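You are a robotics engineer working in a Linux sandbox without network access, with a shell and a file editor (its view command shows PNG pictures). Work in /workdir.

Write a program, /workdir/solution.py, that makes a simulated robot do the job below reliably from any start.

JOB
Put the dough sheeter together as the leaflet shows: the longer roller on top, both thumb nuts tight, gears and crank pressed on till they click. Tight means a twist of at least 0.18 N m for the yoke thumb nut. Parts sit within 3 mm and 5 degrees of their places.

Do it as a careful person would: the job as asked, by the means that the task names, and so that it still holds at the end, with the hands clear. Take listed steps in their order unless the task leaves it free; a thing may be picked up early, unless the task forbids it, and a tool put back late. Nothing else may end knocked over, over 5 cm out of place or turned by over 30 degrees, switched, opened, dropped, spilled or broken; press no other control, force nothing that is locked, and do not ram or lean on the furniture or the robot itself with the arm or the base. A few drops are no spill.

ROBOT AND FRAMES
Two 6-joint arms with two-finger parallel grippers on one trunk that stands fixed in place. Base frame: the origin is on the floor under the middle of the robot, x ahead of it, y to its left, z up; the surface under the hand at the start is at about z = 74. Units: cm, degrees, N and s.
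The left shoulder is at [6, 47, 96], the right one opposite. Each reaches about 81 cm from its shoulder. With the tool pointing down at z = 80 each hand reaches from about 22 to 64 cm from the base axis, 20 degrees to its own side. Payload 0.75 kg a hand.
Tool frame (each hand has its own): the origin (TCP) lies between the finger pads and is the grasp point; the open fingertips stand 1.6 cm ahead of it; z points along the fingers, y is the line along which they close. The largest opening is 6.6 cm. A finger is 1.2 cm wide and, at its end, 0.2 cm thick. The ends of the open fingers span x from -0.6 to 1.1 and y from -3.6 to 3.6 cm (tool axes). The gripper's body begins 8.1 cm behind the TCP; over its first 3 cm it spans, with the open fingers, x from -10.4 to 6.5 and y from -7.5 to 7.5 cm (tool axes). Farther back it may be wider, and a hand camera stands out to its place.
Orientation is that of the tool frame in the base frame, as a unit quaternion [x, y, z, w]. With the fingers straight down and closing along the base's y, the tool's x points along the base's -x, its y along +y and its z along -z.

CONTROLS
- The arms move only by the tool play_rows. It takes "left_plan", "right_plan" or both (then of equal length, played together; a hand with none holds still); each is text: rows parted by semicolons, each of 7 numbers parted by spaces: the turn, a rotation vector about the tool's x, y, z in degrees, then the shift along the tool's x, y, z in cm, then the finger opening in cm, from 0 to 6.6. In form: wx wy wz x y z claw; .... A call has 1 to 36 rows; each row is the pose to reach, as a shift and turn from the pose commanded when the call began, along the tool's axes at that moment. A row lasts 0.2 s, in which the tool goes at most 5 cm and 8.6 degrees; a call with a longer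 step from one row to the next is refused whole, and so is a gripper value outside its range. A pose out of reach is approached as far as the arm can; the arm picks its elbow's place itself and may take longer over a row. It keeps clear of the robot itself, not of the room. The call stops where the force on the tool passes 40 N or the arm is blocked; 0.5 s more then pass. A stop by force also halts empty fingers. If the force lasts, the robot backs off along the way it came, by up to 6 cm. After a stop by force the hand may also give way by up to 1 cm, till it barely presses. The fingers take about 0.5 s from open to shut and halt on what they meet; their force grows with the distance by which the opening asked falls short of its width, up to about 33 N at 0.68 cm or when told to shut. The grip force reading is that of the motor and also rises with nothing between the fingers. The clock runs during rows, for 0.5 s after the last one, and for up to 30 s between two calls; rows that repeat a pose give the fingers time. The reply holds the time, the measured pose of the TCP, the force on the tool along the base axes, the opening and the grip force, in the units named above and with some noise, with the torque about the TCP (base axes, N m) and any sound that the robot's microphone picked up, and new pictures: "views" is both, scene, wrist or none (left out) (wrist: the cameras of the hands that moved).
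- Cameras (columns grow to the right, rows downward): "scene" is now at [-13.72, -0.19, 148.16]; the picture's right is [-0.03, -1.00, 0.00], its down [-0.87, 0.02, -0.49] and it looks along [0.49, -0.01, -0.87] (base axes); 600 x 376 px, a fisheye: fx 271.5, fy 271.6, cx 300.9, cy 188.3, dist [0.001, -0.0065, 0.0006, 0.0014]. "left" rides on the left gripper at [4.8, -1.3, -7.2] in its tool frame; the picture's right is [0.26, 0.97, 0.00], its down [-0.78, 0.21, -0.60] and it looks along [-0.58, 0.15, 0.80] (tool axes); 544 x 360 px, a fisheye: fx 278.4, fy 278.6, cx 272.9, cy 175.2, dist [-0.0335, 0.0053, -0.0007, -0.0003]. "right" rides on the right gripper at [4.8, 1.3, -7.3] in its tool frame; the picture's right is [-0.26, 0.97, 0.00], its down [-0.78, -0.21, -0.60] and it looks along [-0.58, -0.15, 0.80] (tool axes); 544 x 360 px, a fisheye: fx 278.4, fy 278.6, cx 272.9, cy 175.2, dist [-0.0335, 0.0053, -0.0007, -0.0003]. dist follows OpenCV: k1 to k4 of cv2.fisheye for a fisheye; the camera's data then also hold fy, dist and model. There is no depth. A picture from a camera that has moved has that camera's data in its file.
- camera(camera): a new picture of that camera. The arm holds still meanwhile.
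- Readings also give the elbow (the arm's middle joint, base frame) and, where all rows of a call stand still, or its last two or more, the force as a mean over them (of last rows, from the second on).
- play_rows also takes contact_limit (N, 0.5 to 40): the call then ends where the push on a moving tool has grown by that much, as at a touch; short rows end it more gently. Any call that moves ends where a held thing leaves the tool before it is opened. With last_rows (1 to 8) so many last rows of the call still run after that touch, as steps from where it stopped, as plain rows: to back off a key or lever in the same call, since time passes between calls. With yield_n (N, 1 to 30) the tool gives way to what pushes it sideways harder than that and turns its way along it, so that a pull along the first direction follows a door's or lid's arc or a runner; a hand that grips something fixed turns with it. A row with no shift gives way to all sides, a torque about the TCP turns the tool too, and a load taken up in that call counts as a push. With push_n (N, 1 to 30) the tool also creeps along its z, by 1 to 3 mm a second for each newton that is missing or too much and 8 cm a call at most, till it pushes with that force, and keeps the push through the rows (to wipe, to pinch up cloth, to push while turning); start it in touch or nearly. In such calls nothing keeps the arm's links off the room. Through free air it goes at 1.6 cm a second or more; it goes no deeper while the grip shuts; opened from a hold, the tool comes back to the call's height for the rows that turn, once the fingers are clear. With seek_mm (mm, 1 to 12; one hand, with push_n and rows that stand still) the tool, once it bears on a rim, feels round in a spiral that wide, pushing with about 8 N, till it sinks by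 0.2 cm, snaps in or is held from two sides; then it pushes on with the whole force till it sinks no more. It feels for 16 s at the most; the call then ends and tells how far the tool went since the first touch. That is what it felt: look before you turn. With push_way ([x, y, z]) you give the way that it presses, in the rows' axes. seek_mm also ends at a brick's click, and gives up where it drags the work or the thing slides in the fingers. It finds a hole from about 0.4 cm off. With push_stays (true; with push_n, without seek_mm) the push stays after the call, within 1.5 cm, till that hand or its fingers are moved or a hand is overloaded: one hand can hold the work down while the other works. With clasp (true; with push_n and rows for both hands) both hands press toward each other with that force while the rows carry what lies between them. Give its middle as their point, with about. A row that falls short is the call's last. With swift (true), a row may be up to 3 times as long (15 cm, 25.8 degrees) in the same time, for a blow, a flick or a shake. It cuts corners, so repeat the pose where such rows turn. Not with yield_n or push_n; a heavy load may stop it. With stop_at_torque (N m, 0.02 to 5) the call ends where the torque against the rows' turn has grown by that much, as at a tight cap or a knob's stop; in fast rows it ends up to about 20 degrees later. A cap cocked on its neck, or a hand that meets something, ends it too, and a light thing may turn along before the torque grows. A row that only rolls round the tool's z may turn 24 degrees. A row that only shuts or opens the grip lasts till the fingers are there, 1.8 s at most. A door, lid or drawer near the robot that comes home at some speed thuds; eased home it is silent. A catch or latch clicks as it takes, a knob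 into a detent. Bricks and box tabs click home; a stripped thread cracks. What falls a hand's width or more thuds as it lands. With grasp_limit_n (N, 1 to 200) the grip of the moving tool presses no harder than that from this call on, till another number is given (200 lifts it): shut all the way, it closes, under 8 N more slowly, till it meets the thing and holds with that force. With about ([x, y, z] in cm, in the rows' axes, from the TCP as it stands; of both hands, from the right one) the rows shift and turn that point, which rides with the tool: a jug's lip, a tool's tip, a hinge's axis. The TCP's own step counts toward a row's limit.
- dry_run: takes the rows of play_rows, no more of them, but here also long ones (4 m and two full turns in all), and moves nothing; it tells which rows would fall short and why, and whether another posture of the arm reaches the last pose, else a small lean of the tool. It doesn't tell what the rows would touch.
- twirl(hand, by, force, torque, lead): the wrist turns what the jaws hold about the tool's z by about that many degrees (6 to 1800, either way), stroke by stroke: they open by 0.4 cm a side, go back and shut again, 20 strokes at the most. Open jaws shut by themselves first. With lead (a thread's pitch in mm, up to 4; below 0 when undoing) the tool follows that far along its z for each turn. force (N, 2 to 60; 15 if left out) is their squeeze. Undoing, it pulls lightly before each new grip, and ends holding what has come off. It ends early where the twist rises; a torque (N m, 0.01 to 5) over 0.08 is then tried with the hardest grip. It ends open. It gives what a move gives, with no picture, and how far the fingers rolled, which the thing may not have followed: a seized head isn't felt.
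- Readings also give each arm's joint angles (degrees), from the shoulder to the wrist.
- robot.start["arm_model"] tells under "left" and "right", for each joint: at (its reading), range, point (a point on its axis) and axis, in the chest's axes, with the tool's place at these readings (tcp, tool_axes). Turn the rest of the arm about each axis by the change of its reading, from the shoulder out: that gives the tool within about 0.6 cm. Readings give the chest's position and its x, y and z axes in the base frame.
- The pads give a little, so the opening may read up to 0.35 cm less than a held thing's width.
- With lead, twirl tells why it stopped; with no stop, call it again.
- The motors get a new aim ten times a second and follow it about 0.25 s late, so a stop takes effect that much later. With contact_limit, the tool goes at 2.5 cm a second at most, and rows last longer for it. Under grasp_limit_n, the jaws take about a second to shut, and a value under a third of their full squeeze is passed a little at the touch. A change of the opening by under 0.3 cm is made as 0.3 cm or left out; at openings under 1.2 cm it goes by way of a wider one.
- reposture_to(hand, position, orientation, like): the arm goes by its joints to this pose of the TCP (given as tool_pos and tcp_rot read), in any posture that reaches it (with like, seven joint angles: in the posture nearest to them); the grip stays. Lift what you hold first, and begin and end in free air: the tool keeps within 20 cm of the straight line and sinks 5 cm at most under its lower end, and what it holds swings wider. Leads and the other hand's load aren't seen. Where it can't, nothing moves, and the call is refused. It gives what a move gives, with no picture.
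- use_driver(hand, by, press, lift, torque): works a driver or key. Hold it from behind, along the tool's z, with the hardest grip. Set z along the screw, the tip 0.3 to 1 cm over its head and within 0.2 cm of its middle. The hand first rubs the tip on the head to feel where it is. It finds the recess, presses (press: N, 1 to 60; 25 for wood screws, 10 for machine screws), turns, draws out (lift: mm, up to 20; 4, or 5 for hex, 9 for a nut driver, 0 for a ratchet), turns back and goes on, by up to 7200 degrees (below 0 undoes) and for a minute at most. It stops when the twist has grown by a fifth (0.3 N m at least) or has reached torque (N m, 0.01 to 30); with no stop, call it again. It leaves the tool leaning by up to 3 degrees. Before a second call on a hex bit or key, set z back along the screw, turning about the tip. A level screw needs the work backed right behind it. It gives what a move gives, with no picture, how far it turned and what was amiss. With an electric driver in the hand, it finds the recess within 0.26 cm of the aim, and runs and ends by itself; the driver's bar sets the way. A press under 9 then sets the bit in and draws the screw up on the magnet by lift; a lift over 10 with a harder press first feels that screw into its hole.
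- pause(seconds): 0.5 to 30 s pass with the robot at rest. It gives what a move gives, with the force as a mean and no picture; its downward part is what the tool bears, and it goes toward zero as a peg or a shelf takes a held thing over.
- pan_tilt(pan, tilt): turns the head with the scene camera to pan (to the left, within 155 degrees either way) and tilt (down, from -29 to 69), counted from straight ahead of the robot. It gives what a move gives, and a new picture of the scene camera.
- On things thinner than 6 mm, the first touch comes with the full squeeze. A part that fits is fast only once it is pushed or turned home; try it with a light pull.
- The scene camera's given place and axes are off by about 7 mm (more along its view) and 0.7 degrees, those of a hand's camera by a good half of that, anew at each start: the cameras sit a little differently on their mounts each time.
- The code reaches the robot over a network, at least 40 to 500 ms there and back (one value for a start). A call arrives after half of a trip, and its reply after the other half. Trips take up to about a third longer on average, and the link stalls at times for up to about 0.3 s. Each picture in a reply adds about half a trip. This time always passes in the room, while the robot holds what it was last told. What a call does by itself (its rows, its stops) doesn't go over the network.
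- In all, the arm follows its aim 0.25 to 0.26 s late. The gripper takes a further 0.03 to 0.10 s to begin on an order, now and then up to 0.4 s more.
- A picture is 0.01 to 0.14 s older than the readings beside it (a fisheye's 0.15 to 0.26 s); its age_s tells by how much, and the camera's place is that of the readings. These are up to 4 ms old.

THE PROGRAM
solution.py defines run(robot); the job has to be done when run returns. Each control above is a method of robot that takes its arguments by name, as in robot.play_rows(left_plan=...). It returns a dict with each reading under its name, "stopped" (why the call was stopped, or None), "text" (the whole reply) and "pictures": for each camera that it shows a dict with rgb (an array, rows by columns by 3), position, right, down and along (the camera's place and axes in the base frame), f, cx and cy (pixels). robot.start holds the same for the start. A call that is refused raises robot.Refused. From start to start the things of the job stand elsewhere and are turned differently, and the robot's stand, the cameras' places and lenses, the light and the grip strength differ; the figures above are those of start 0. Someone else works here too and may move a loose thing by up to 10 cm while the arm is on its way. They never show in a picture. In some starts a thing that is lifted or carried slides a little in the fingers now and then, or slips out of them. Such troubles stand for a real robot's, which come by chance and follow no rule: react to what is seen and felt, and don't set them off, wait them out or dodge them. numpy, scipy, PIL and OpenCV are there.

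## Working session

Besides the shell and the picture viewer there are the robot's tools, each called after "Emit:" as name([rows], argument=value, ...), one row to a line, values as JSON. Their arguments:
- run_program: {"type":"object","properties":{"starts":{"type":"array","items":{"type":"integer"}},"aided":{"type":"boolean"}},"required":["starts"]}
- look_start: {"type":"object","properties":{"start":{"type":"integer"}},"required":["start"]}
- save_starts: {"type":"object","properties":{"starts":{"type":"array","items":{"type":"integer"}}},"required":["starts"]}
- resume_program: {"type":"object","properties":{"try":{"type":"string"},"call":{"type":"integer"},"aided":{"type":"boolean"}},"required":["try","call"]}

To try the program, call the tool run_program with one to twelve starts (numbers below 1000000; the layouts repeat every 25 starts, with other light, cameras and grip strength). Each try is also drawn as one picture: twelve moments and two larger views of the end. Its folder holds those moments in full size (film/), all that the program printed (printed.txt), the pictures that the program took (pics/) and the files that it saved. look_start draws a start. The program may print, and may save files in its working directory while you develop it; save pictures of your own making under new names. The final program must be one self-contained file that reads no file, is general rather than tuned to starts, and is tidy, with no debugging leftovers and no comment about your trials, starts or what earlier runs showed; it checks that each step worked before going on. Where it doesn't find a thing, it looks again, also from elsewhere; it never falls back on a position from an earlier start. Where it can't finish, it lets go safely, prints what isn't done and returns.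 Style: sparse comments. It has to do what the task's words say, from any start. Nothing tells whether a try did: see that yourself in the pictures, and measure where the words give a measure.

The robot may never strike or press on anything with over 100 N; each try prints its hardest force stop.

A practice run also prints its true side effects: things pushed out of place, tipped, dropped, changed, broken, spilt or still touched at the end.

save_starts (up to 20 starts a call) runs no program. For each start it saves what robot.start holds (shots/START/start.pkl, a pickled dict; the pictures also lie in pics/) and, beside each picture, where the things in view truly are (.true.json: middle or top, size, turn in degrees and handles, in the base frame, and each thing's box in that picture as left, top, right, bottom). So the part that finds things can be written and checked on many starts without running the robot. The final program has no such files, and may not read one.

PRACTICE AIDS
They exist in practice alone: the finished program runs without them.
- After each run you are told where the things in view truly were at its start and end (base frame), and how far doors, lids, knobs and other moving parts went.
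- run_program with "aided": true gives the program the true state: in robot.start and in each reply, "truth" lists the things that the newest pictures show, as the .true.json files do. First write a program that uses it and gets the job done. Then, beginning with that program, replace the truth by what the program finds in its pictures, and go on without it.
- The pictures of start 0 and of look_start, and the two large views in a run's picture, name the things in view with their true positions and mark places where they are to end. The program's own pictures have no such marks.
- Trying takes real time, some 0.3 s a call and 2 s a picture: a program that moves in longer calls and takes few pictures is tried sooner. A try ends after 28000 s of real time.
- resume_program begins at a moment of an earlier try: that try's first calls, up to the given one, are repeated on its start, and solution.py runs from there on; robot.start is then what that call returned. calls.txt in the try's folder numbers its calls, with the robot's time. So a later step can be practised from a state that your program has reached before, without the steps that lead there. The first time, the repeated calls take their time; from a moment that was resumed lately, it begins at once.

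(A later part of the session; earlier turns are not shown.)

Emit:
run_program(starts=[113,114,115,116,117,118,119,120,121,122,123,124])

```text
start 113: the program ran to its end; ended at 2015 s after 877 calls; force stops 0; side effects: none; picture: runs/048_start113/film.png
truly, at the start (base frame, cm): brass bottom bearing middle [30.8, 2.7, 74.7], turned -111.0 degrees; brass bottom bearing middle [42.8, 12.1, 74.7], turned -123.0 degrees; white middle bearing middle [60.4, 11.8, 75.9], turned 72.0 degrees; white middle bearing middle [65.7, 26.4, 75.9], turned -37.0 degrees; black top bearing middle [39.3, -0.7, 75.7], turned -146.0 degrees; black top bearing middle [41.0, 35.0, 75.7], turned 36.0 degrees; lower sheeter roller middle [48.8, 30.7, 76.6], turned 4.0 degrees; upper sheeter roller middle [56.5, 30.6, 76.6], turned -176.0 degrees; green sheeter yoke middle [48.9, -16.5, 74.5], turned -110.0 degrees; green sheeter yoke middle [40.0, -32.0, 74.5], turned -79.0 degrees; yoke thumb nut middle [38.6, -21.7, 74.6], turned -138.0 degrees; yoke thumb nut middle [37.2, -11.6, 74.6], turned 158.0 degrees; white sheeter gear middle [34.5, -38.6, 75.1], turned -134.0 degrees; red sheeter gear middle [62.1, -19.4, 75.1], turned 141.0 degrees; sheeter crank middle [59.3, -32.4, 75.0], turned -169.0 degrees; roller rest middle [52.6, 31.9, 74.7], turned -86.0 degrees
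truly, at the end (base frame, cm): brass bottom bearing middle [50.0, -7.5, 80.9], turned -90.0 degrees; white middle bearing middle [50.0, -7.5, 83.5], turned 90.0 degrees; white middle bearing middle [50.0, 7.4, 83.5], turned 90.0 degrees; black top bearing middle [50.0, -7.4, 87.0], turned -90.0 degrees; black top bearing middle [50.0, 7.4, 87.0], turned -90.0 degrees; lower sheeter roller middle [50.0, -1.1, 81.6], turned 0.0 degrees; upper sheeter roller middle [50.0, -1.7, 85.3], turned -180.0 degrees; green sheeter yoke middle [50.1, -7.4, 89.3], turned 90.0 degrees; green sheeter yoke middle [50.0, 7.4, 89.3], turned -90.0 degrees; yoke thumb nut middle [47.3, -7.4, 90.4], turned -17.0 degrees; yoke thumb nut middle [47.3, 7.4, 90.4], turned -170.0 degrees; red sheeter gear middle [50.0, -9.8, 85.3], turned 180.0 degrees; sheeter crank middle [51.4, -13.9, 82.7], turned 0.0 degrees; roller rest middle [52.4, 31.9, 74.7], turned -86.0 degrees
DONE
t 2014.7 cpu 164 views 130 MB 215

start 114: the program ran to its end; ended at 1704 s after 654 calls; force stops 0; side effects: none; picture: runs/048_start114/film.png
truly, at the start (base frame, cm): brass bottom bearing middle [33.3, -15.1, 74.7], turned 67.0 degrees; brass bottom bearing middle [54.7, 19.5, 74.7], turned 14.0 degrees; white middle bearing middle [33.5, 33.0, 75.9], turned 42.0 degrees; white middle bearing middle [35.8, 40.3, 75.9], turned -34.0 degrees; black top bearing middle [39.0, 20.7, 75.7], turned 104.0 degrees; black top bearing middle [59.8, 21.3, 75.7], turned -11.0 degrees; lower sheeter roller middle [48.9, 37.1, 76.6], turned 6.0 degrees; upper sheeter roller middle [56.6, 37.2, 76.6], turned -174.0 degrees; green sheeter yoke middle [66.7, -28.5, 74.5], turned 32.0 degrees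; yoke thumb nut middle [59.1, -17.0, 74.6], turned 129.0 degrees; yoke thumb nut middle [59.7, -3.6, 74.6], turned 23.0 degrees; white sheeter gear middle [28.9, -29.7, 75.1], turned 151.0 degrees; red sheeter gear middle [48.8, -9.0, 75.1], turned 10.0 degrees; sheeter crank middle [50.7, -29.1, 75.0], turned 10.0 degrees; roller rest middle [52.6, 38.4, 74.7], turned -84.0 degrees
truly, at the end (base frame, cm): black top bearing middle [45.0, 12.4, 87.0], turned 90.0 degrees; black top bearing middle [45.0, -2.4, 87.0], turned 90.0 degrees; lower sheeter roller middle [45.0, 4.1, 81.6], turned 0.0 degrees; upper sheeter roller middle [44.9, 3.3, 85.3], turned 180.0 degrees; green sheeter yoke middle [45.1, -2.4, 89.3], turned -90.0 degrees; green sheeter yoke middle [45.0, 12.4, 89.3], turned -90.0 degrees; yoke thumb nut middle [42.3, 12.4, 90.4], turned 150.0 degrees; yoke thumb nut middle [42.3, -2.4, 90.4], turned -51.0 degrees; white sheeter gear middle [45.0, -4.8, 81.6], turned 180.0 degrees; red sheeter gear middle [44.9, -4.8, 85.3], turned 180.0 degrees; sheeter crank middle [44.9, -8.9, 82.3], turned 177.0 degrees; roller rest middle [52.6, 38.5, 74.7], turned -84.0 degrees
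  push yoke [63.5   4.82 74.5 ] 0 False None call 315
SETBACK right yoke the yoke cannot be reached call 315
DONE
t 1703.9 cpu 111 views 113 MB 220

start 115: the program ran to its end; ended at 1397 s after 543 calls; force stops 0; side effects: none; picture: runs/048_start115/film.png
truly, at the start (base frame, cm): brass bottom bearing middle [26.4, 0.1, 74.7], turned 89.0 degrees; brass bottom bearing middle [43.7, 15.0, 74.7], turned -13.0 degrees; white middle bearing middle [31.7, 17.6, 75.9], turned 160.0 degrees; white middle bearing middle [58.1, 18.3, 75.9], turned 11.0 degrees; black top bearing middle [30.4, 29.6, 75.7], turned 46.0 degrees; black top bearing middle [29.4, 41.1, 75.7], turned 78.0 degrees; lower sheeter roller middle [42.9, 30.8, 76.6], turned 8.0 degrees; upper sheeter roller middle [50.6, 31.1, 76.6], turned -172.0 degrees; green sheeter yoke middle [41.5, -40.0, 74.5], turned 166.0 degrees; green sheeter yoke middle [24.7, -38.0, 74.5], turned -101.0 degrees; yoke thumb nut middle [52.2, -36.0, 74.6], turned 67.0 degrees; yoke thumb nut middle [46.3, -15.1, 74.6], turned -163.0 degrees; white sheeter gear middle [53.6, -20.1, 75.1], turned -27.0 degrees; red sheeter gear middle [28.0, -23.7, 75.1], turned 15.0 degrees; sheeter crank middle [64.9, -25.0, 75.0], turned 39.0 degrees; roller rest middle [46.6, 32.2, 74.7], turned -82.0 degrees
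truly, at the end (base frame, cm): black top bearing middle [40.0, 7.5, 87.0], turned -90.0 degrees; black top bearing middle [40.0, -7.4, 87.0], turned -90.0 degrees; lower sheeter roller middle [40.0, -0.9, 81.6], turned 0.0 degrees; upper sheeter roller middle [40.0, -1.7, 85.3], turned -180.0 degrees; green sheeter yoke middle [40.1, 7.5, 89.3], turned 90.0 degrees; green sheeter yoke middle [40.0, -7.3, 89.3], turned 90.0 degrees; yoke thumb nut middle [37.3, -7.4, 90.4], turned 148.0 degrees; yoke thumb nut middle [37.3, 7.4, 90.4], turned 148.0 degrees; white sheeter gear middle [40.0, -9.8, 81.6], turned 0.0 degrees; red sheeter gear middle [40.0, -9.7, 85.3], turned -180.0 degrees; sheeter crank middle [39.9, -13.9, 82.3], turned 179.0 degrees; roller rest middle [46.5, 32.2, 74.7], turned -82.0 degrees
DONE
t 1396.5 cpu 76 views 98 MB 220

start 116: the program ran to its end; ended at 1952 s after 797 calls; force stops 0; side effects: none; picture: runs/048_start116/film.png
truly, at the start (base frame, cm): brass bottom bearing middle [55.9, 23.0, 74.7], turned -98.0 degrees; brass bottom bearing middle [58.3, 36.2, 74.7], turned 122.0 degrees; white middle bearing middle [72.3, 43.0, 75.9], turned 4.0 degrees; white middle bearing middle [61.1, 29.6, 75.9], turned 92.0 degrees; black top bearing middle [32.2, 10.6, 75.7], turned 25.0 degrees; black top bearing middle [42.0, 20.8, 75.7], turned -35.0 degrees; lower sheeter roller middle [39.6, 39.3, 76.6], turned -13.0 degrees; upper sheeter roller middle [46.9, 36.8, 76.6], turned 166.0 degrees; green sheeter yoke middle [67.2, -35.2, 74.5], turned 43.0 degrees; yoke thumb nut middle [51.1, -11.7, 74.6], turned -40.0 degrees; yoke thumb nut middle [63.3, -6.2, 74.6], turned 92.0 degrees; white sheeter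 gear middle [57.5, -26.5, 75.1], turned 103.0 degrees; red sheeter gear middle [32.5, -31.9, 75.1], turned 112.0 degrees; sheeter crank middle [33.4, -17.8, 75.0], turned -145.0 degrees; roller rest middle [43.5, 39.3, 74.7], turned -104.0 degrees
truly, at the end (base frame, cm): black top bearing middle [45.0, -2.4, 87.0], turned 90.0 degrees; black top bearing middle [45.0, 12.5, 87.0], turned 90.0 degrees; lower sheeter roller middle [45.0, 4.1, 81.6], turned 180.0 degrees; upper sheeter roller middle [45.0, 3.3, 85.3], turned -180.0 degrees; green sheeter yoke middle [45.1, -2.3, 89.3], turned -90.0 degrees; green sheeter yoke middle [45.0, 12.3, 89.3], turned -90.0 degrees; yoke thumb nut middle [42.3, 12.4, 90.4], turned -62.0 degrees; yoke thumb nut middle [42.3, -2.4, 90.4], turned 80.0 degrees; white sheeter gear middle [45.0, -4.8, 81.6], turned 180.0 degrees; red sheeter gear middle [45.0, -4.7, 85.3], turned 0.0 degrees; sheeter crank middle [45.0, -8.9, 82.3], turned 179.0 degrees; roller rest middle [43.4, 39.3, 74.7], turned -104.0 degrees
  push yoke [58.93  5.8  74.5 ] 3.8 True ('right', array([1.59, 3.66]), array([60.48,  8.88, 74.5 ])) call 234
  efforts inf inf
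  push yoke [58.93  5.8  74.5 ] 4.09 False ('right', array([1.04, 4.34]), array([60.02,  9.13, 74.5 ])) call 257
  efforts 49.31 43.2
  push yoke [59.25  8.86 74.5 ] 6.99 True ('left', array([-5.26,  6.97]), array([56.82, 14.13, 74.5 ])) call 264
  efforts inf inf
  push yoke [59.25  8.86 74.5 ] 4.22 False ('left', array([ 0.81, 11.62]), array([55.57, 12.4 , 74.5 ])) call 292
  efforts inf 8.29
SETBACK left yoke rm stopped: stopped in row 8 (left hand): the held thing left the tool call 329
DONE
t 1951.6 cpu 145 views 122 MB 220

start 117: the program ran to its end; ended at 1641 s after 590 calls; force stops 0; side effects: none; picture: runs/048_start117/film.png
truly, at the start (base frame, cm): brass bottom bearing middle [31.2, -10.9, 74.7], turned 118.0 degrees; brass bottom bearing middle [53.9, -17.5, 74.7], turned 91.0 degrees; white middle bearing middle [53.8, 0.8, 75.9], turned -113.0 degrees; white middle bearing middle [31.4, 5.2, 75.9], turned -19.0 degrees; black top bearing middle [36.8, 5.8, 75.7], turned 9.0 degrees; black top bearing middle [29.8, -5.6, 75.7], turned -99.0 degrees; lower sheeter roller middle [44.0, 19.4, 76.6], turned -2.0 degrees; upper sheeter roller middle [51.6, 18.5, 76.6], turned 178.0 degrees; green sheeter yoke middle [41.7, -28.7, 74.5], turned -92.0 degrees; green sheeter yoke middle [22.9, -13.1, 74.5], turned 168.0 degrees; yoke thumb nut middle [35.7, -57.2, 74.6], turned 26.0 degrees; yoke thumb nut middle [54.5, -29.8, 74.6], turned -71.0 degrees; white sheeter gear middle [45.6, -35.8, 75.1], turned -53.0 degrees; red sheeter gear middle [48.1, -57.0, 75.1], turned 14.0 degrees; sheeter crank middle [33.8, -39.1, 75.0], turned -63.0 degrees; roller rest middle [47.8, 20.3, 74.7], turned -92.0 degrees
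truly, at the end (base frame, cm): brass bottom bearing middle [40.0, -2.6, 80.9], turned 90.0 degrees; brass bottom bearing middle [40.0, -17.4, 80.9], turned 90.0 degrees; white middle bearing middle [40.0, -17.5, 83.5], turned -90.0 degrees; white middle bearing middle [40.0, -2.6, 83.5], turned -90.0 degrees; black top bearing middle [40.0, -17.4, 87.0], turned 90.0 degrees; lower sheeter roller middle [40.0, -10.9, 81.6], turned 0.0 degrees; upper sheeter roller middle [40.0, -11.7, 85.3], turned -180.0 degrees; green sheeter yoke middle [39.9, -2.6, 89.3], turned 91.0 degrees; green sheeter yoke middle [39.9, -17.4, 89.3], turned 89.0 degrees; yoke thumb nut middle [37.3, -2.6, 90.4], turned 12.0 degrees; yoke thumb nut middle [37.3, -17.4, 90.4], turned 25.0 degrees; sheeter crank middle [40.0, -23.9, 82.3], turned 178.0 degrees
SETBACK right middle bearing rm stopped: stopped in row 6 (left hand): the held thing left the tool call 177
DONE
t 1641.0 cpu 100 views 103 MB 216

start 118: the program ran to its end; ended at 1642 s after 652 calls; force stops 0; side effects: none; picture: runs/048_start118/film.png
truly, at the start (base frame, cm): brass bottom bearing middle [48.0, 31.5, 74.7], turned -74.0 degrees; brass bottom bearing middle [38.9, -5.6, 74.7], turned -67.0 degrees; white middle bearing middle [36.8, 6.1, 75.9], turned 37.0 degrees; white middle bearing middle [47.4, 6.1, 75.9], turned -66.0 degrees; black top bearing middle [38.5, 26.4, 75.7], turned 96.0 degrees; black top bearing middle [61.3, 3.2, 75.7], turned -46.0 degrees; lower sheeter roller middle [53.6, 18.8, 76.6], turned -1.0 degrees; upper sheeter roller middle [61.3, 17.9, 76.6], turned 179.0 degrees; green sheeter yoke middle [55.6, -32.4, 74.5], turned 173.0 degrees; green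 sheeter yoke middle [42.4, -42.7, 74.5], turned 122.0 degrees; yoke thumb nut middle [45.0, -34.3, 74.6], turned -36.0 degrees; yoke thumb nut middle [73.1, -38.7, 74.6], turned 62.0 degrees; white sheeter gear middle [37.1, -22.4, 75.1], turned -120.0 degrees; red sheeter gear middle [37.8, -35.7, 75.1], turned 94.0 degrees
truly, at the end (base frame, cm): lower sheeter roller middle [50.0, -10.9, 81.6], turned 0.0 degrees; upper sheeter roller middle [50.0, -11.7, 85.3], turned 0.0 degrees; green sheeter yoke middle [50.0, -17.3, 89.3], turned -90.0 degrees; green sheeter yoke middle [50.1, -2.5, 89.3], turned -90.0 degrees; yoke thumb nut middle [47.3, -2.6, 90.4], turned -105.0 degrees; yoke thumb nut middle [47.3, -17.4, 90.4], turned 131.0 degrees
  push crank [ 64.56 -12.05  75.01] 13.53 True ('right', array([ -3.04, -11.31]), array([ 61.14, -22.26,  75.01])) call 302
  efforts inf 30.6
  push crank [ 64.59 -12.03  75.01] 0 False None call 651
SETBACK crank the crank cannot be reached call 651
  push crank [ 64.59 -12.03  75.01] 0 False None call 651
SETBACK crank the crank cannot be reached call 651
  push crank [ 64.59 -12.03  75.01] 0 False None call 651
SETBACK crank the crank cannot be reached call 651
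  push crank [ 64.59 -12.03  75.01] 0 False None call 651
SETBACK crank the crank cannot be reached call 651
SETBACK crank the crank cannot be reached call 651
SETBACK crank the crank cannot be reached call 651
SETBACK crank the crank cannot be reached call 651
FAILED Setback('the crank cannot be reached') call 651
t 1642.2 cpu 288 views 112 MB 229

start 119: the program ran to its end; ended at 1309 s after 396 calls; force stops 0; side effects: none; picture: runs/048_start119/film.png
truly, at the start (base frame, cm): brass bottom bearing middle [56.2, 4.7, 74.7], turned -104.0 degrees; brass bottom bearing middle [28.6, 28.0, 74.7], turned 116.0 degrees; white middle bearing middle [22.6, -8.9, 75.9], turned -23.0 degrees; white middle bearing middle [46.2, 6.3, 75.9], turned 123.0 degrees; black top bearing middle [37.5, 18.2, 75.7], turned 88.0 degrees; black top bearing middle [24.1, 1.8, 75.7], turned 155.0 degrees; lower sheeter roller middle [46.7, 22.7, 76.6], turned -2.0 degrees; upper sheeter roller middle [54.4, 21.8, 76.6], turned 178.0 degrees; green sheeter yoke middle [33.1, -24.5, 74.5], turned 96.0 degrees; green sheeter yoke middle [33.9, -41.2, 74.5], turned 52.0 degrees; yoke thumb nut middle [45.6, -32.6, 74.6], turned 166.0 degrees; yoke thumb nut middle [47.8, -43.3, 74.6], turned 17.0 degrees; white sheeter gear middle [38.9, 5.9, 75.1], turned -41.0 degrees; red sheeter gear middle [55.1, -18.8, 75.1], turned -75.0 degrees; sheeter crank middle [65.2, -49.3, 75.0], turned -1.0 degrees; roller rest middle [50.6, 23.6, 74.7], turned -92.0 degrees
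truly, at the end (base frame, cm): brass bottom bearing middle [40.9, -11.7, 76.4], turned -33.0 degrees; white middle bearing middle [22.6, -8.9, 75.9], turned -23.0 degrees; white middle bearing middle [46.2, 6.3, 75.9], turned 123.0 degrees; black top bearing middle [37.5, 18.2, 75.7], turned 88.0 degrees; black top bearing middle [24.1, 1.8, 75.7], turned 155.0 degrees; lower sheeter roller middle [46.7, 22.7, 76.6], turned -2.0 degrees; upper sheeter roller middle [54.4, 21.8, 76.6], turned 178.0 degrees; green sheeter yoke middle [33.1, -24.5, 74.5], turned 96.0 degrees; green sheeter yoke middle [33.9, -41.2, 74.5], turned 52.0 degrees; yoke thumb nut middle [45.6, -32.6, 74.6], turned 166.0 degrees; yoke thumb nut middle [47.8, -43.3, 74.6], turned 17.0 degrees; white sheeter gear middle [38.9, 5.9, 75.1], turned -41.0 degrees; red sheeter gear middle [55.1, -18.8, 75.1], turned -75.0 degrees; sheeter crank middle [65.2, -49.3, 75.0], turned -1.0 degrees
SETBACK right bottom bearing  stopped: stopped in row 23 (right hand): the held thing left the tool call 102
SETBACK right bottom bearing no bottom bearing was found call 163
SETBACK right bottom bearing no bottom bearing was found call 211
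SETBACK right bottom bearing no bottom bearing was found call 254
SETBACK right bottom bearing no bottom bearing was found call 305
SETBACK right bottom bearing no bottom bearing was found call 350
SETBACK right bottom bearing no bottom bearing was found call 395
FAILED Setback('no bottom bearing was found') call 395
t 1308.9 cpu 114 views 127 MB 213

start 120: the program ran to its end; ended at 1385 s after 537 calls; force stops 0; side effects: none; picture: runs/048_start120/film.png
truly, at the start (base frame, cm): brass bottom bearing middle [33.0, 32.3, 74.7], turned -170.0 degrees; brass bottom bearing middle [58.9, 3.9, 74.7], turned 21.0 degrees; white middle bearing middle [28.1, 9.4, 75.9], turned -5.0 degrees; white middle bearing middle [50.0, 13.6, 75.9], turned -89.0 degrees; black top bearing middle [24.8, 40.5, 75.7], turned 24.0 degrees; black top bearing middle [40.5, 13.9, 75.7], turned -107.0 degrees; lower sheeter roller middle [45.9, 30.4, 76.6], turned -10.0 degrees; upper sheeter roller middle [53.3, 28.3, 76.6], turned 170.0 degrees; green sheeter yoke middle [25.9, -17.9, 74.5], turned 94.0 degrees; green sheeter yoke middle [42.3, -17.2, 74.5], turned 131.0 degrees; yoke thumb nut middle [56.2, -28.8, 74.6], turned 150.0 degrees; yoke thumb nut middle [46.4, -40.5, 74.6], turned -149.0 degrees; white sheeter gear middle [25.4, -6.0, 75.1], turned 161.0 degrees; red sheeter gear middle [37.3, -42.6, 75.1], turned 47.0 degrees; sheeter crank middle [45.5, -32.0, 75.0], turned -68.0 degrees; roller rest middle [49.8, 30.6, 74.7], turned -100.0 degrees
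truly, at the end (base frame, cm): black top bearing middle [40.0, 7.4, 87.0], turned -90.0 degrees; black top bearing middle [40.0, -7.4, 87.0], turned -90.0 degrees; lower sheeter roller middle [40.0, -0.9, 81.6], turned 0.0 degrees; upper sheeter roller middle [40.0, -1.7, 85.3], turned -180.0 degrees; green sheeter yoke middle [40.0, 7.4, 89.3], turned -90.0 degrees; green sheeter yoke middle [40.1, -7.4, 89.3], turned 90.0 degrees; yoke thumb nut middle [37.3, 7.4, 90.4], turned -114.0 degrees; yoke thumb nut middle [37.3, -7.4, 90.4], turned -73.0 degrees; white sheeter gear middle [40.0, -9.8, 81.6], turned 180.0 degrees; red sheeter gear middle [40.0, -9.8, 85.3], turned -180.0 degrees; sheeter crank middle [40.0, -13.9, 82.3], turned 1.0 degrees; roller rest middle [49.6, 30.7, 74.7], turned -101.0 degrees
DONE
t 1385.1 cpu 75 views 94 MB 222

start 121: the program ran to its end; ended at 1590 s after 576 calls; force stops 0; side effects: none; picture: runs/048_start121/film.png
truly, at the start (base frame, cm): brass bottom bearing middle [41.9, -4.1, 74.7], turned 62.0 degrees; brass bottom bearing middle [31.3, -16.0, 74.7], turned 170.0 degrees; white middle bearing middle [25.1, -28.8, 75.9], turned -76.0 degrees; black top bearing middle [30.8, -2.0, 75.7], turned -20.0 degrees; black top bearing middle [59.0, 16.9, 75.7], turned -67.0 degrees; lower sheeter roller middle [42.6, 10.7, 76.6], turned 14.0 degrees; upper sheeter roller middle [50.2, 11.9, 76.6], turned -166.0 degrees; green sheeter yoke middle [48.8, -40.6, 74.5], turned -72.0 degrees; green sheeter yoke middle [57.9, -32.4, 74.5], turned -56.0 degrees; yoke thumb nut middle [27.2, -48.1, 74.6], turned 97.0 degrees; yoke thumb nut middle [38.9, -56.7, 74.6], turned -112.0 degrees; white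 sheeter gear middle [24.3, -6.3, 75.1], turned -75.0 degrees; red sheeter gear middle [37.6, -47.4, 75.1], turned -102.0 degrees; sheeter crank middle [51.9, -60.3, 75.0], turned 49.0 degrees; roller rest middle [46.0, 12.6, 74.7], turned -76.0 degrees
truly, at the end (base frame, cm): brass bottom bearing middle [40.0, -12.5, 80.9], turned -90.0 degrees; white middle bearing middle [40.0, -12.5, 83.5], turned -90.0 degrees; white middle bearing middle [40.0, -27.4, 83.5], turned -90.0 degrees; black top bearing middle [40.0, -27.4, 87.0], turned -90.0 degrees; lower sheeter roller middle [40.0, -20.9, 81.6], turned 0.0 degrees; upper sheeter roller middle [39.9, -21.7, 85.3], turned -180.0 degrees; green sheeter yoke middle [40.1, -27.3, 89.3], turned -90.0 degrees; green sheeter yoke middle [40.1, -12.6, 89.3], turned -90.0 degrees; yoke thumb nut middle [37.3, -27.4, 90.4], turned 173.0 degrees; yoke thumb nut middle [37.3, -12.6, 90.4], turned -41.0 degrees; white sheeter gear middle [40.0, -29.8, 81.6], turned 0.0 degrees; red sheeter gear middle [40.0, -29.8, 85.3], turned 0.0 degrees; sheeter crank middle [40.0, -33.9, 82.3], turned 3.0 degrees
SETBACK right middle bearing the middle bearing is not gripped as meant call 159
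DONE
t 1589.6 cpu 108 views 117 MB 213

start 122: the program ran to its end; ended at 2278 s after 851 calls; force stops 0; side effects: none; picture: runs/048_start122/film.png
truly, at the start (base frame, cm): brass bottom bearing middle [24.1, -4.6, 74.7], turned -77.0 degrees; white middle bearing middle [24.2, 7.0, 75.9], turned 173.0 degrees; white middle bearing middle [27.2, 40.1, 75.9], turned 120.0 degrees; black top bearing middle [30.7, 21.5, 75.7], turned -77.0 degrees; black top bearing middle [30.3, 0.2, 75.7], turned 44.0 degrees; lower sheeter roller middle [43.9, 35.4, 76.6], turned -33.0 degrees; upper sheeter roller middle [49.9, 30.6, 76.6], turned 147.0 degrees; green sheeter yoke middle [36.3, -25.5, 74.5], turned -20.0 degrees; green sheeter yoke middle [30.4, -45.4, 74.5], turned 146.0 degrees; yoke thumb nut middle [41.5, -16.2, 74.6], turned 108.0 degrees; white sheeter gear middle [50.1, -14.8, 75.1], turned -139.0 degrees; red sheeter gear middle [32.3, -16.7, 75.1], turned 107.0 degrees; sheeter crank middle [42.3, -39.5, 75.0], turned -108.0 degrees; roller rest middle [47.6, 34.1, 74.7], turned -123.0 degrees
truly, at the end (base frame, cm): black top bearing middle [40.0, 7.5, 87.0], turned 90.0 degrees; black top bearing middle [40.0, -7.4, 87.0], turned 90.0 degrees; lower sheeter roller middle [40.0, -0.9, 81.6], turned 0.0 degrees; upper sheeter roller middle [40.0, -1.7, 85.3], turned -180.0 degrees; green sheeter yoke middle [39.9, 7.3, 89.3], turned -90.0 degrees; green sheeter yoke middle [40.1, -7.3, 89.3], turned -91.0 degrees; yoke thumb nut middle [37.3, -7.4, 90.4], turned 37.0 degrees; yoke thumb nut middle [37.3, 7.4, 90.4], turned 54.0 degrees; red sheeter gear middle [40.0, -9.8, 85.3], turned 0.0 degrees; sheeter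 crank middle [40.0, -13.9, 82.3], turned 1.0 degrees; roller rest middle [47.8, 34.0, 74.7], turned -123.0 degrees
SETBACK right middle bearing no middle bearing was found call 239
SETBACK right middle bearing no middle bearing was found call 287
SETBACK right middle bearing no middle bearing was found call 331
SETBACK right middle bearing no middle bearing was found call 374
SETBACK right middle bearing no middle bearing was found call 422
SETBACK red gear m stopped: stopped in row 9 (right hand): the held thing left the tool call 792
DONE
t 2277.6 cpu 152 views 188 MB 220

start 123: the program ran to its end; ended at 1768 s after 686 calls; force stops 0; side effects: none; picture: runs/048_start123/film.png
truly, at the start (base frame, cm): brass bottom bearing middle [30.2, -13.9, 74.7], turned 18.0 degrees; brass bottom bearing middle [31.4, -27.1, 74.7], turned -66.0 degrees; white middle bearing middle [41.9, 31.5, 75.9], turned -96.0 degrees; white middle bearing middle [38.7, 18.7, 75.9], turned -130.0 degrees; black top bearing middle [29.4, 21.3, 75.7], turned 4.0 degrees; black top bearing middle [63.7, -1.0, 75.7], turned -175.0 degrees; lower sheeter roller middle [52.2, 14.2, 76.6], turned 11.0 degrees; upper sheeter roller middle [59.9, 14.9, 76.6], turned -169.0 degrees; green sheeter yoke middle [61.9, -45.8, 74.5], turned 61.0 degrees; green sheeter yoke middle [64.0, -25.1, 74.5], turned 169.0 degrees; yoke thumb nut middle [56.8, -29.0, 74.6], turned 3.0 degrees; white sheeter gear middle [42.9, -42.0, 75.1], turned 29.0 degrees; red sheeter gear middle [47.3, -33.5, 75.1], turned -55.0 degrees; sheeter crank middle [30.0, -46.5, 75.0], turned 170.0 degrees
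truly, at the end (base frame, cm): brass bottom bearing middle [45.0, -7.5, 80.9], turned 90.0 degrees; white middle bearing middle [45.0, -7.5, 83.5], turned 90.0 degrees; black top bearing middle [45.0, -7.5, 87.0], turned -90.0 degrees; black top bearing middle [45.0, -22.4, 87.0], turned 90.0 degrees; lower sheeter roller middle [45.0, -15.9, 81.6], turned 0.0 degrees; upper sheeter roller middle [45.0, -16.7, 85.3], turned 180.0 degrees; green sheeter yoke middle [45.0, -7.6, 89.3], turned 91.0 degrees; green sheeter yoke middle [45.1, -22.4, 89.3], turned -90.0 degrees; yoke thumb nut middle [42.3, -7.6, 90.4], turned 96.0 degrees; yoke thumb nut middle [42.3, -22.4, 90.4], turned 11.0 degrees; white sheeter gear middle [45.0, -24.7, 81.6], turned 180.0 degrees; sheeter crank middle [45.0, -28.9, 82.3], turned 177.0 degrees
SETBACK lower roller the lower roller does not go down call 143
SETBACK upper roller the upper roller does not go down call 261
  push top bearing [64.08 -1.11 75.7 ] 8.95 True ('left', array([-11.07,  -0.38]), array([54.71, -0.31, 75.7 ])) call 299
  efforts inf 30.96
  push top bearing [64.08 -1.11 75.7 ] 7.7 False ('left', array([-8.63,  3.27]), array([56.52, -0.24, 75.7 ])) call 323
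  efforts 42.96 31.61
DONE
t 1767.8 cpu 133 views 123 MB 215

start 124: the program ran to its end; ended at 949 s after 330 calls; force stops 0; side effects: none; picture: runs/048_start124/film.png
truly, at the start (base frame, cm): brass bottom bearing middle [51.2, 20.5, 74.7], turned 91.0 degrees; brass bottom bearing middle [21.7, 49.6, 74.7], turned -90.0 degrees; white middle bearing middle [32.4, 38.8, 75.9], turned 110.0 degrees; white middle bearing middle [27.7, 30.2, 75.9], turned 18.0 degrees; black top bearing middle [28.0, 14.7, 75.7], turned 57.0 degrees; black top bearing middle [23.7, 38.0, 75.7], turned 33.0 degrees; lower sheeter roller middle [46.8, 42.1, 76.6], turned 20.0 degrees; upper sheeter roller middle [54.3, 44.0, 76.6], turned -160.0 degrees; green sheeter yoke middle [51.5, -18.4, 74.5], turned 117.0 degrees; yoke thumb nut middle [36.4, -7.5, 74.6], turned -53.0 degrees; yoke thumb nut middle [48.1, -9.3, 74.6], turned 23.0 degrees; white sheeter gear middle [35.2, -16.8, 75.1], turned 66.0 degrees; red sheeter gear middle [26.0, -4.1, 75.1], turned 81.0 degrees; sheeter crank middle [43.2, -31.6, 75.0], turned -115.0 degrees; dough sheeter leaflet middle [74.3, 2.2, 87.3], turned -99.0 degrees
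truly, at the end (base frame, cm): brass bottom bearing middle [40.0, 2.5, 80.9], turned -90.0 degrees; brass bottom bearing middle [40.0, 17.4, 80.9], turned -90.0 degrees; white middle bearing middle [40.0, 2.5, 83.5], turned -90.0 degrees; white middle bearing middle [40.0, 17.3, 83.5], turned 90.0 degrees; black top bearing middle [40.0, 17.5, 87.0], turned 90.0 degrees; black top bearing middle [40.0, 2.5, 87.0], turned -90.0 degrees; lower sheeter roller middle [40.0, 8.9, 81.6], turned 0.0 degrees; upper sheeter roller middle [40.0, 8.1, 85.3], turned 0.0 degrees; green sheeter yoke middle [40.1, 17.3, 89.3], turned 91.0 degrees; green sheeter yoke middle [32.6, 28.3, 74.9], turned 134.0 degrees; yoke thumb nut middle [36.4, -7.5, 74.6], turned -53.0 degrees; yoke thumb nut middle [48.1, -9.3, 74.6], turned 23.0 degrees; white sheeter gear middle [35.2, -16.8, 75.1], turned 66.0 degrees; red sheeter gear middle [26.0, -4.1, 75.1], turned 81.0 degrees; sheeter crank middle [43.2, -31.6, 75.0], turned -115.0 degrees; roller rest middle [50.5, 44.4, 74.7], turned -71.0 degrees
  push yoke [54.4   7.46 74.5 ] 4.47 True ('left', array([-2.31, 11.54]), array([51.78, 14.03, 74.5 ])) call 228
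  efforts inf 37.53
SETBACK m stopped: stopped in row 21 (left hand): the held thing left the tool call 254
  push yoke [54.4   7.46 74.5 ] 6.4 True ('left', array([3.38, 9.95]), array([57.42, 14.69, 74.5 ])) call 259
  efforts inf 8.74
  push yoke [54.4   7.46 74.5 ] 6.59 False ('left', array([ 4.62, 10.42]), array([56.05, 14.42, 74.5 ])) call 267
  efforts inf 34.48
  push yoke [54.4   7.46 74.5 ] 5.91 False ('left', array([4.15, 9.71]), array([59.81, 14.67, 74.5 ])) call 270
  efforts inf 0.94
SETBACK m stopped: stopped in row 13 (left hand): the held thing left the tool call 283
  push yoke [25.4 33.  74.9] 7.54 True ('left', array([11.43,  0.89]), array([36.  , 34.64, 74.9 ])) call 289
  efforts inf inf
SETBACK rm stopped: stopped in row 2 (left hand): the held thing left the tool call 299
  push yoke [25.4 33.  74.9] 6.29 False ('left', array([ 9.71, -6.56]), array([32.54, 29.19, 74.9 ])) call 323
  efforts inf inf
  push yoke [32.49 28.48 74.9 ] 0 False None call 329
  push yoke [32.49 28.48 74.9 ] 0 False None call 329
SETBACK right yoke the yoke cannot be reached call 329
  push yoke [32.49 28.48 74.9 ] 0 False None call 329
SETBACK right yoke the yoke cannot be reached call 329
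  push yoke [32.49 28.48 74.9 ] 0 False None call 329
SETBACK right yoke the yoke cannot be reached call 329
SETBACK right yoke the yoke cannot be reached call 329
SETBACK right yoke the yoke cannot be reached call 329
SETBACK right yoke the yoke cannot be reached call 329
SETBACK right yoke the yoke cannot be reached call 329
FAILED Setback('the yoke cannot be reached') call 329
t 949.1 cpu 218 views 83 MB 211
```

```bash
cd /workdir; grep -n -B3 -A28 "push crank" runs/048_start118/log.txt | cut -c1-180 | head -50; echo ------; awk '/checkpoint s8/,0' runs/048_start124/log.txt | cut -c1-180 | head -90
```

```text
249-  frame [-0.   -0.02  0.04  0.15 -0.13  0.21] q 0.72 183.68
250-  seated 0.69 60.44 0.93 short 0.11
251-== checkpoint s8 after call 302
252:  push crank [ 64.56 -12.05  75.01] 13.53 True ('right', array([ -3.04, -11.31]), array([ 61.14, -22.26,  75.01])) call 302
253-  efforts inf 30.6
254-  [view 76 table]
255-  hover [-0.11 -0.03 -0.   -0.07 -0.02 -0.25] 11.27 15
256-  at part [ 0.06 -0.1  -0.03 -0.29 -0.03  0.26] open 4.2
257-  width 1.72 of 1.8 z [ 0.09  0.74 -0.67] [-2.3 -0.7  2.4]
258-  [view 77 hold]
259-  hold  [-0.02  0.02  0.01 -0.08  0.18 -0.02] q 0.58 | loose [-0.19 -0.03  0.32 -0.23  0.02  0.24] 0.63
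260-  laid [ 51.41 -32.34  74.  ] [ 0.15 -0.01  0.01 -0.08 -0.22 -0.06] [-5.9 -0.1  5.2]
261-  [view 78 table]
262-left yoke cost 1.67 right direct [ 42.39 -42.88  74.5 ] t 841.1 call 332
263-  [view 85 table]
264-  hover [ 0.01  0.09  0.   -0.04 -0.01  0.09] 14.4 16
265-  at part [-0.08 -0.07 -0.03 -0.04  0.43  0.08] open 4.2
266-  width 1.72 of 1.8 z [-0.53 -0.32 -0.79] [0.1 0.  2.6]
267-  [view 86 hold]
268-  hold  [-0.04  0.02  0.02  0.33  0.    0.21] q 0.64 | loose [-0.07 -0.    0.2   1.54  0.05  0.98] 0.73
269-  [view 87 hold]
270-  hold  [-0.01  0.    0.02  0.21  0.07  0.24] q 0.62 | loose [-0.05 -0.02  0.19  1.19  1.19  1.06] 0.67
271-  frame [-0.03 -0.01  0.02 -0.09 -0.   -0.03] q 0.71 151.7
272-  short -0.0 z [ 0.61 -0.02 -0.79] right
273-  lined up [-0.01  0.04  2.43 -0.01  0.05 -0.21]
274-  feel 2.2 left 1.38 [-0.1  -0.01  1.38 -0.04  0.05 -0.01] [0.8 0.9 0.1]
275-  feel 2.2 left 1.38 [-0.1  -0.01  1.38 -0.04  0.05 -0.01] [0.8 0.9 0.1]
276-  feel 2.2 left 1.38 [-0.1  -0.01  1.38 -0.04  0.05 -0.01] [0.8 0.9 0.1]
277-  feel 2.2 left 1.38 [-0.1  -0.01  1.38 -0.04  0.05 -0.01] [0.8 0.9 0.1]
278-  feel 1.0 left 0.18 [-0.13 -0.03  0.18 -0.11  0.3  -0.15] [0.5 1.  1.7]
279-  feel 1.0 left 0.18 [-0.13 -0.03  0.18 -0.11  0.3  -0.15] [0.5 1.  1.7]
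280-  feel 1.0 left 0.18 [-0.13 -0.03  0.18 -0.11  0.3  -0.15] [0.5 1.  1.7]
--
475-  frame [-0.01  0.01 -0.03 -0.11 -0.09 -0.  ] q 0.7 62.23
476-  seated 0.65 127.92 0.92 short 0.17
477-== checkpoint s14 after call 651
478:  push crank [ 64.59 -12.03  75.01] 0 False None call 651
479-SETBACK crank the crank cannot be reached call 651
480:  push crank [ 64.59 -12.03  75.01] 0 False None call 651
481-SETBACK crank the crank cannot be reached call 651
482:  push crank [ 64.59 -12.03  75.01] 0 False None call 651
483-SETBACK crank the crank cannot be reached call 651
484:  push crank [ 64.59 -12.03  75.01] 0 False None call 651
485-SETBACK crank the crank cannot be reached call 651
486-SETBACK crank the crank cannot be reached call 651
487-SETBACK crank the crank cannot be reached call 651
488-SETBACK crank the crank cannot be reached call 651
489-FAILED Setback('the crank cannot be reached') call 651
490-Traceback (most recent call last):
491-  File "/workdir/dev/exp.py", line 20, in job
------
== checkpoint s8 after call 228
  push yoke [54.4   7.46 74.5 ] 4.47 True ('left', array([-2.31, 11.54]), array([51.78, 14.03, 74.5 ])) call 228
  efforts inf 37.53
  [view 59 table]
  hover [ 0.13 -0.1   0.   -0.02 -0.03  0.91] 10.22 16
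  at part [-0.12 -0.06 -0.14 -0.1  -0.21  0.12] open 4.2
  width 1.72 of 1.8 z [ 0. -0. -1.] [-5.7 -2.6  0.9]
  [view 60 hold]
  hold  [-0.05 -0.01 -0.01  0.31 -0.1   0.07] q 0.7 | loose [-0.05 -0.01 -0.06  1.68 -0.32  0.04] 0.73
  laid [24.2   5.27 74.  ] [-0.02  0.01 -0.06  0.1  -0.13 -0.01] [-2.3 -6.5  2.2]
  [view 61 table]
  [view 62 table]
  hover [-0.04  0.05 -0.   -0.01 -0.04 -0.09] 13.24 16
  at part [-0.02  0.   -0.05  0.12  0.33 -0.05] open 4.2
  width 1.72 of 1.8 z [-0.24 -0.3  -0.92] [ 0.4 -1.   0.5]
  [view 63 hold]
  hold  [-0.03 -0.02  0.01 -0.23 -0.23  0.23] q 0.62 | loose [-0.01 -0.02  0.   -1.96 -0.61  0.94] 0.64
SETBACK m stopped: stopped in row 21 (left hand): the held thing left the tool call 254
  push yoke [54.4   7.46 74.5 ] 6.4 True ('left', array([3.38, 9.95]), array([57.42, 14.69, 74.5 ])) call 259
  efforts inf 8.74
  [view 65 table]
  hover [ 0.04 -0.03 -0.   -0.01 -0.02  0.2 ] 10.5 16
  at part [ 0.04  0.02 -0.05  0.01 -0.2   0.38] open 4.2
  width 1.72 of 1.8 z [ 0.28 -0.69 -0.67] [-2.1  0.5  3.4]
  [view 66 hold]
  hold  [-0.05 -0.02  0.    0.11  0.27  0.1 ] q 0.64 | loose [-0.19  0.02  0.27  0.27  0.1  -0.05] 0.66
  push yoke [54.4   7.46 74.5 ] 6.59 False ('left', array([ 4.62, 10.42]), array([56.05, 14.42, 74.5 ])) call 267
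  efforts inf 34.48
  [view 67 hold]
  hold SLID [ 0.01  0.01  0.    0.02  0.03 -0.03] q 0.45 | loose [-0.18  0.05  0.45  0.37  2.71 -1.12] 0.69
  push yoke [54.4   7.46 74.5 ] 5.91 False ('left', array([4.15, 9.71]), array([59.81, 14.67, 74.5 ])) call 270
  efforts inf 0.94
  [view 69 hold]
  hold  [-0.   -0.   -0.   -0.02  0.03 -0.01] q 0.67 | loose [ 0.05 -0.01 -0.11 -0.12  0.22  0.15] 0.67
  behind [-0.13 -0.03 -0.06  0.13  0.05 -0.46] [-6.5  2.8  0. ]
  pushed [-0.26 -0.13 -0.48  0.17  0.69  0.  ] [ 2.8 -2.1 -2.9]
  [view 71 hold]
  hold  [-0.01  0.01 -0.   -0.01  0.1   0.12] q 0.65 | loose [ 0.11 -0.   -0.23 -0.13  0.66  0.59] 0.66
SETBACK m stopped: stopped in row 13 (left hand): the held thing left the tool call 283
  push yoke [25.4 33.  74.9] 7.54 True ('left', array([11.43,  0.89]), array([36.  , 34.64, 74.9 ])) call 289
  efforts inf inf
  [view 75 table]
  hover [-0.18 -0.03 -0.    0.03 -0.05 -0.19] 13.57 16
  at part [-0.02 -0.01 -0.12 -0.12 -0.25 -0.03] open 4.2
  width 1.72 of 1.8 z [ 0.18 -0.2  -0.96] [-3.6  1.9  2.7]
  [view 76 hold]
  hold  [-0.11 -0.04 -0.01 -0.15 -0.21  0.18] q 0.58 | loose [-0.15 -0.01  0.02 -1.69 -0.64  0.71] 0.63
SETBACK rm stopped: stopped in row 2 (left hand): the held thing left the tool call 299
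left yoke cost 2.06 left direct [59.1  14.78 74.5 ] t 836.5 call 304
  [view 78 table]
  hover [-0.01 -0.04 -0.    0.03 -0.07  0.01] 13.5 16
  at part [-0.09  0.12 -0.1   0.32 -0.07 -0.14] open 4.2
  width 1.72 of 1.8 z [ 0.18 -0.17 -0.97] [-5.4  4.   0.7]
  [view 79 hold]
  hold  [-0.05 -0.03 -0.01 -0.12 -0.11  0.13] q 0.6 | loose [-0.06 -0.02  0.   -1.15 -0.27  0.44] 0.62
  [view 80 hold]
  hold  [ 0.06 -0.04  0.02 -0.02 -0.03  0.75] q 0.55 | loose [ 0.05 -0.    0.18  0.04  0.76  0.14] 0.64
  frame [ 0.01 -0.01  0.01 -0.1  -0.   -0.18] q 0.73 108.33
  short -0.0 z [ 0.25  0.   -0.97] left
  lined up [-0.02 -0.    2.56 -0.1   0.23 -0.26]
  feel 2.2 left 1.6 [ 0.06 -0.1   1.6  -0.1   0.18 -0.3 ] [ 1.1 -0.4 -0.1]
  feel 2.2 left 1.6 [ 0.06 -0.1   1.6  -0.1   0.18 -0.3 ] [ 1.1 -0.4 -0.1]
  feel 2.2 left 1.6 [ 0.06 -0.1   1.6  -0.1   0.18 -0.3 ] [ 1.1 -0.4 -0.1]
  feel 2.2 left 1.6 [ 0.06 -0.1   1.6  -0.1   0.18 -0.3 ] [ 1.1 -0.4 -0.1]
  feel 1.0 left 0.29 [-0.04 -0.03  0.29  0.03  0.23  0.2 ] [-0.3 -0.9  0. ]
  feel 1.0 left 0.29 [-0.04 -0.03  0.29  0.03  0.23  0.2 ] [-0.3 -0.9  0. ]
  feel 1.0 left 0.29 [-0.04 -0.03  0.29  0.03  0.23  0.2 ] [-0.3 -0.9  0. ]
  feel 1.0 left 0.29 [-0.04 -0.03  0.29  0.03  0.23  0.2 ] [-0.3 -0.9  0. ]
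  down 0.15 [ 0.03 -0.1   0.15 -0.17 -0.18  0.07] [-1.2  0.7  8.4]
  [view 81 seated]
  frame [ 0.02 -0.03  0.02 -0.13 -0.02 -0.13] q 0.7 84.66
  seated 0.7 108.32 0.97 short 0.05
== checkpoint s9 after call 323
  push yoke [25.4 33.  74.9] 6.29 False ('left', array([ 9.71, -6.56]), array([32.54, 29.19, 74.9 ])) call 323
  efforts inf inf
  behind [ 0.04  0.09  0.05 -0.28 -0.24 -0.34] [0.7 0.1 1.4]
  pushed [-0.31  0.1  -0.12  0.12  0.63  0.19] [-2.9  1.8  2.1]
  push yoke [32.49 28.48 74.9 ] 0 False None call 329
  push yoke [32.49 28.48 74.9 ] 0 False None call 329
SETBACK right yoke the yoke cannot be reached call 329
  push yoke [32.49 28.48 74.9 ] 0 False None call 329
SETBACK right yoke the yoke cannot be reached call 329
  push yoke [32.49 28.48 74.9 ] 0 False None call 329
SETBACK right yoke the yoke cannot be reached call 329
SETBACK right yoke the yoke cannot be reached call 329
SETBACK right yoke the yoke cannot be reached call 329
SETBACK right yoke the yoke cannot be reached call 329
SETBACK right yoke the yoke cannot be reached call 329
FAILED Setback('the yoke cannot be reached') call 329
Traceback (most recent call last):
```

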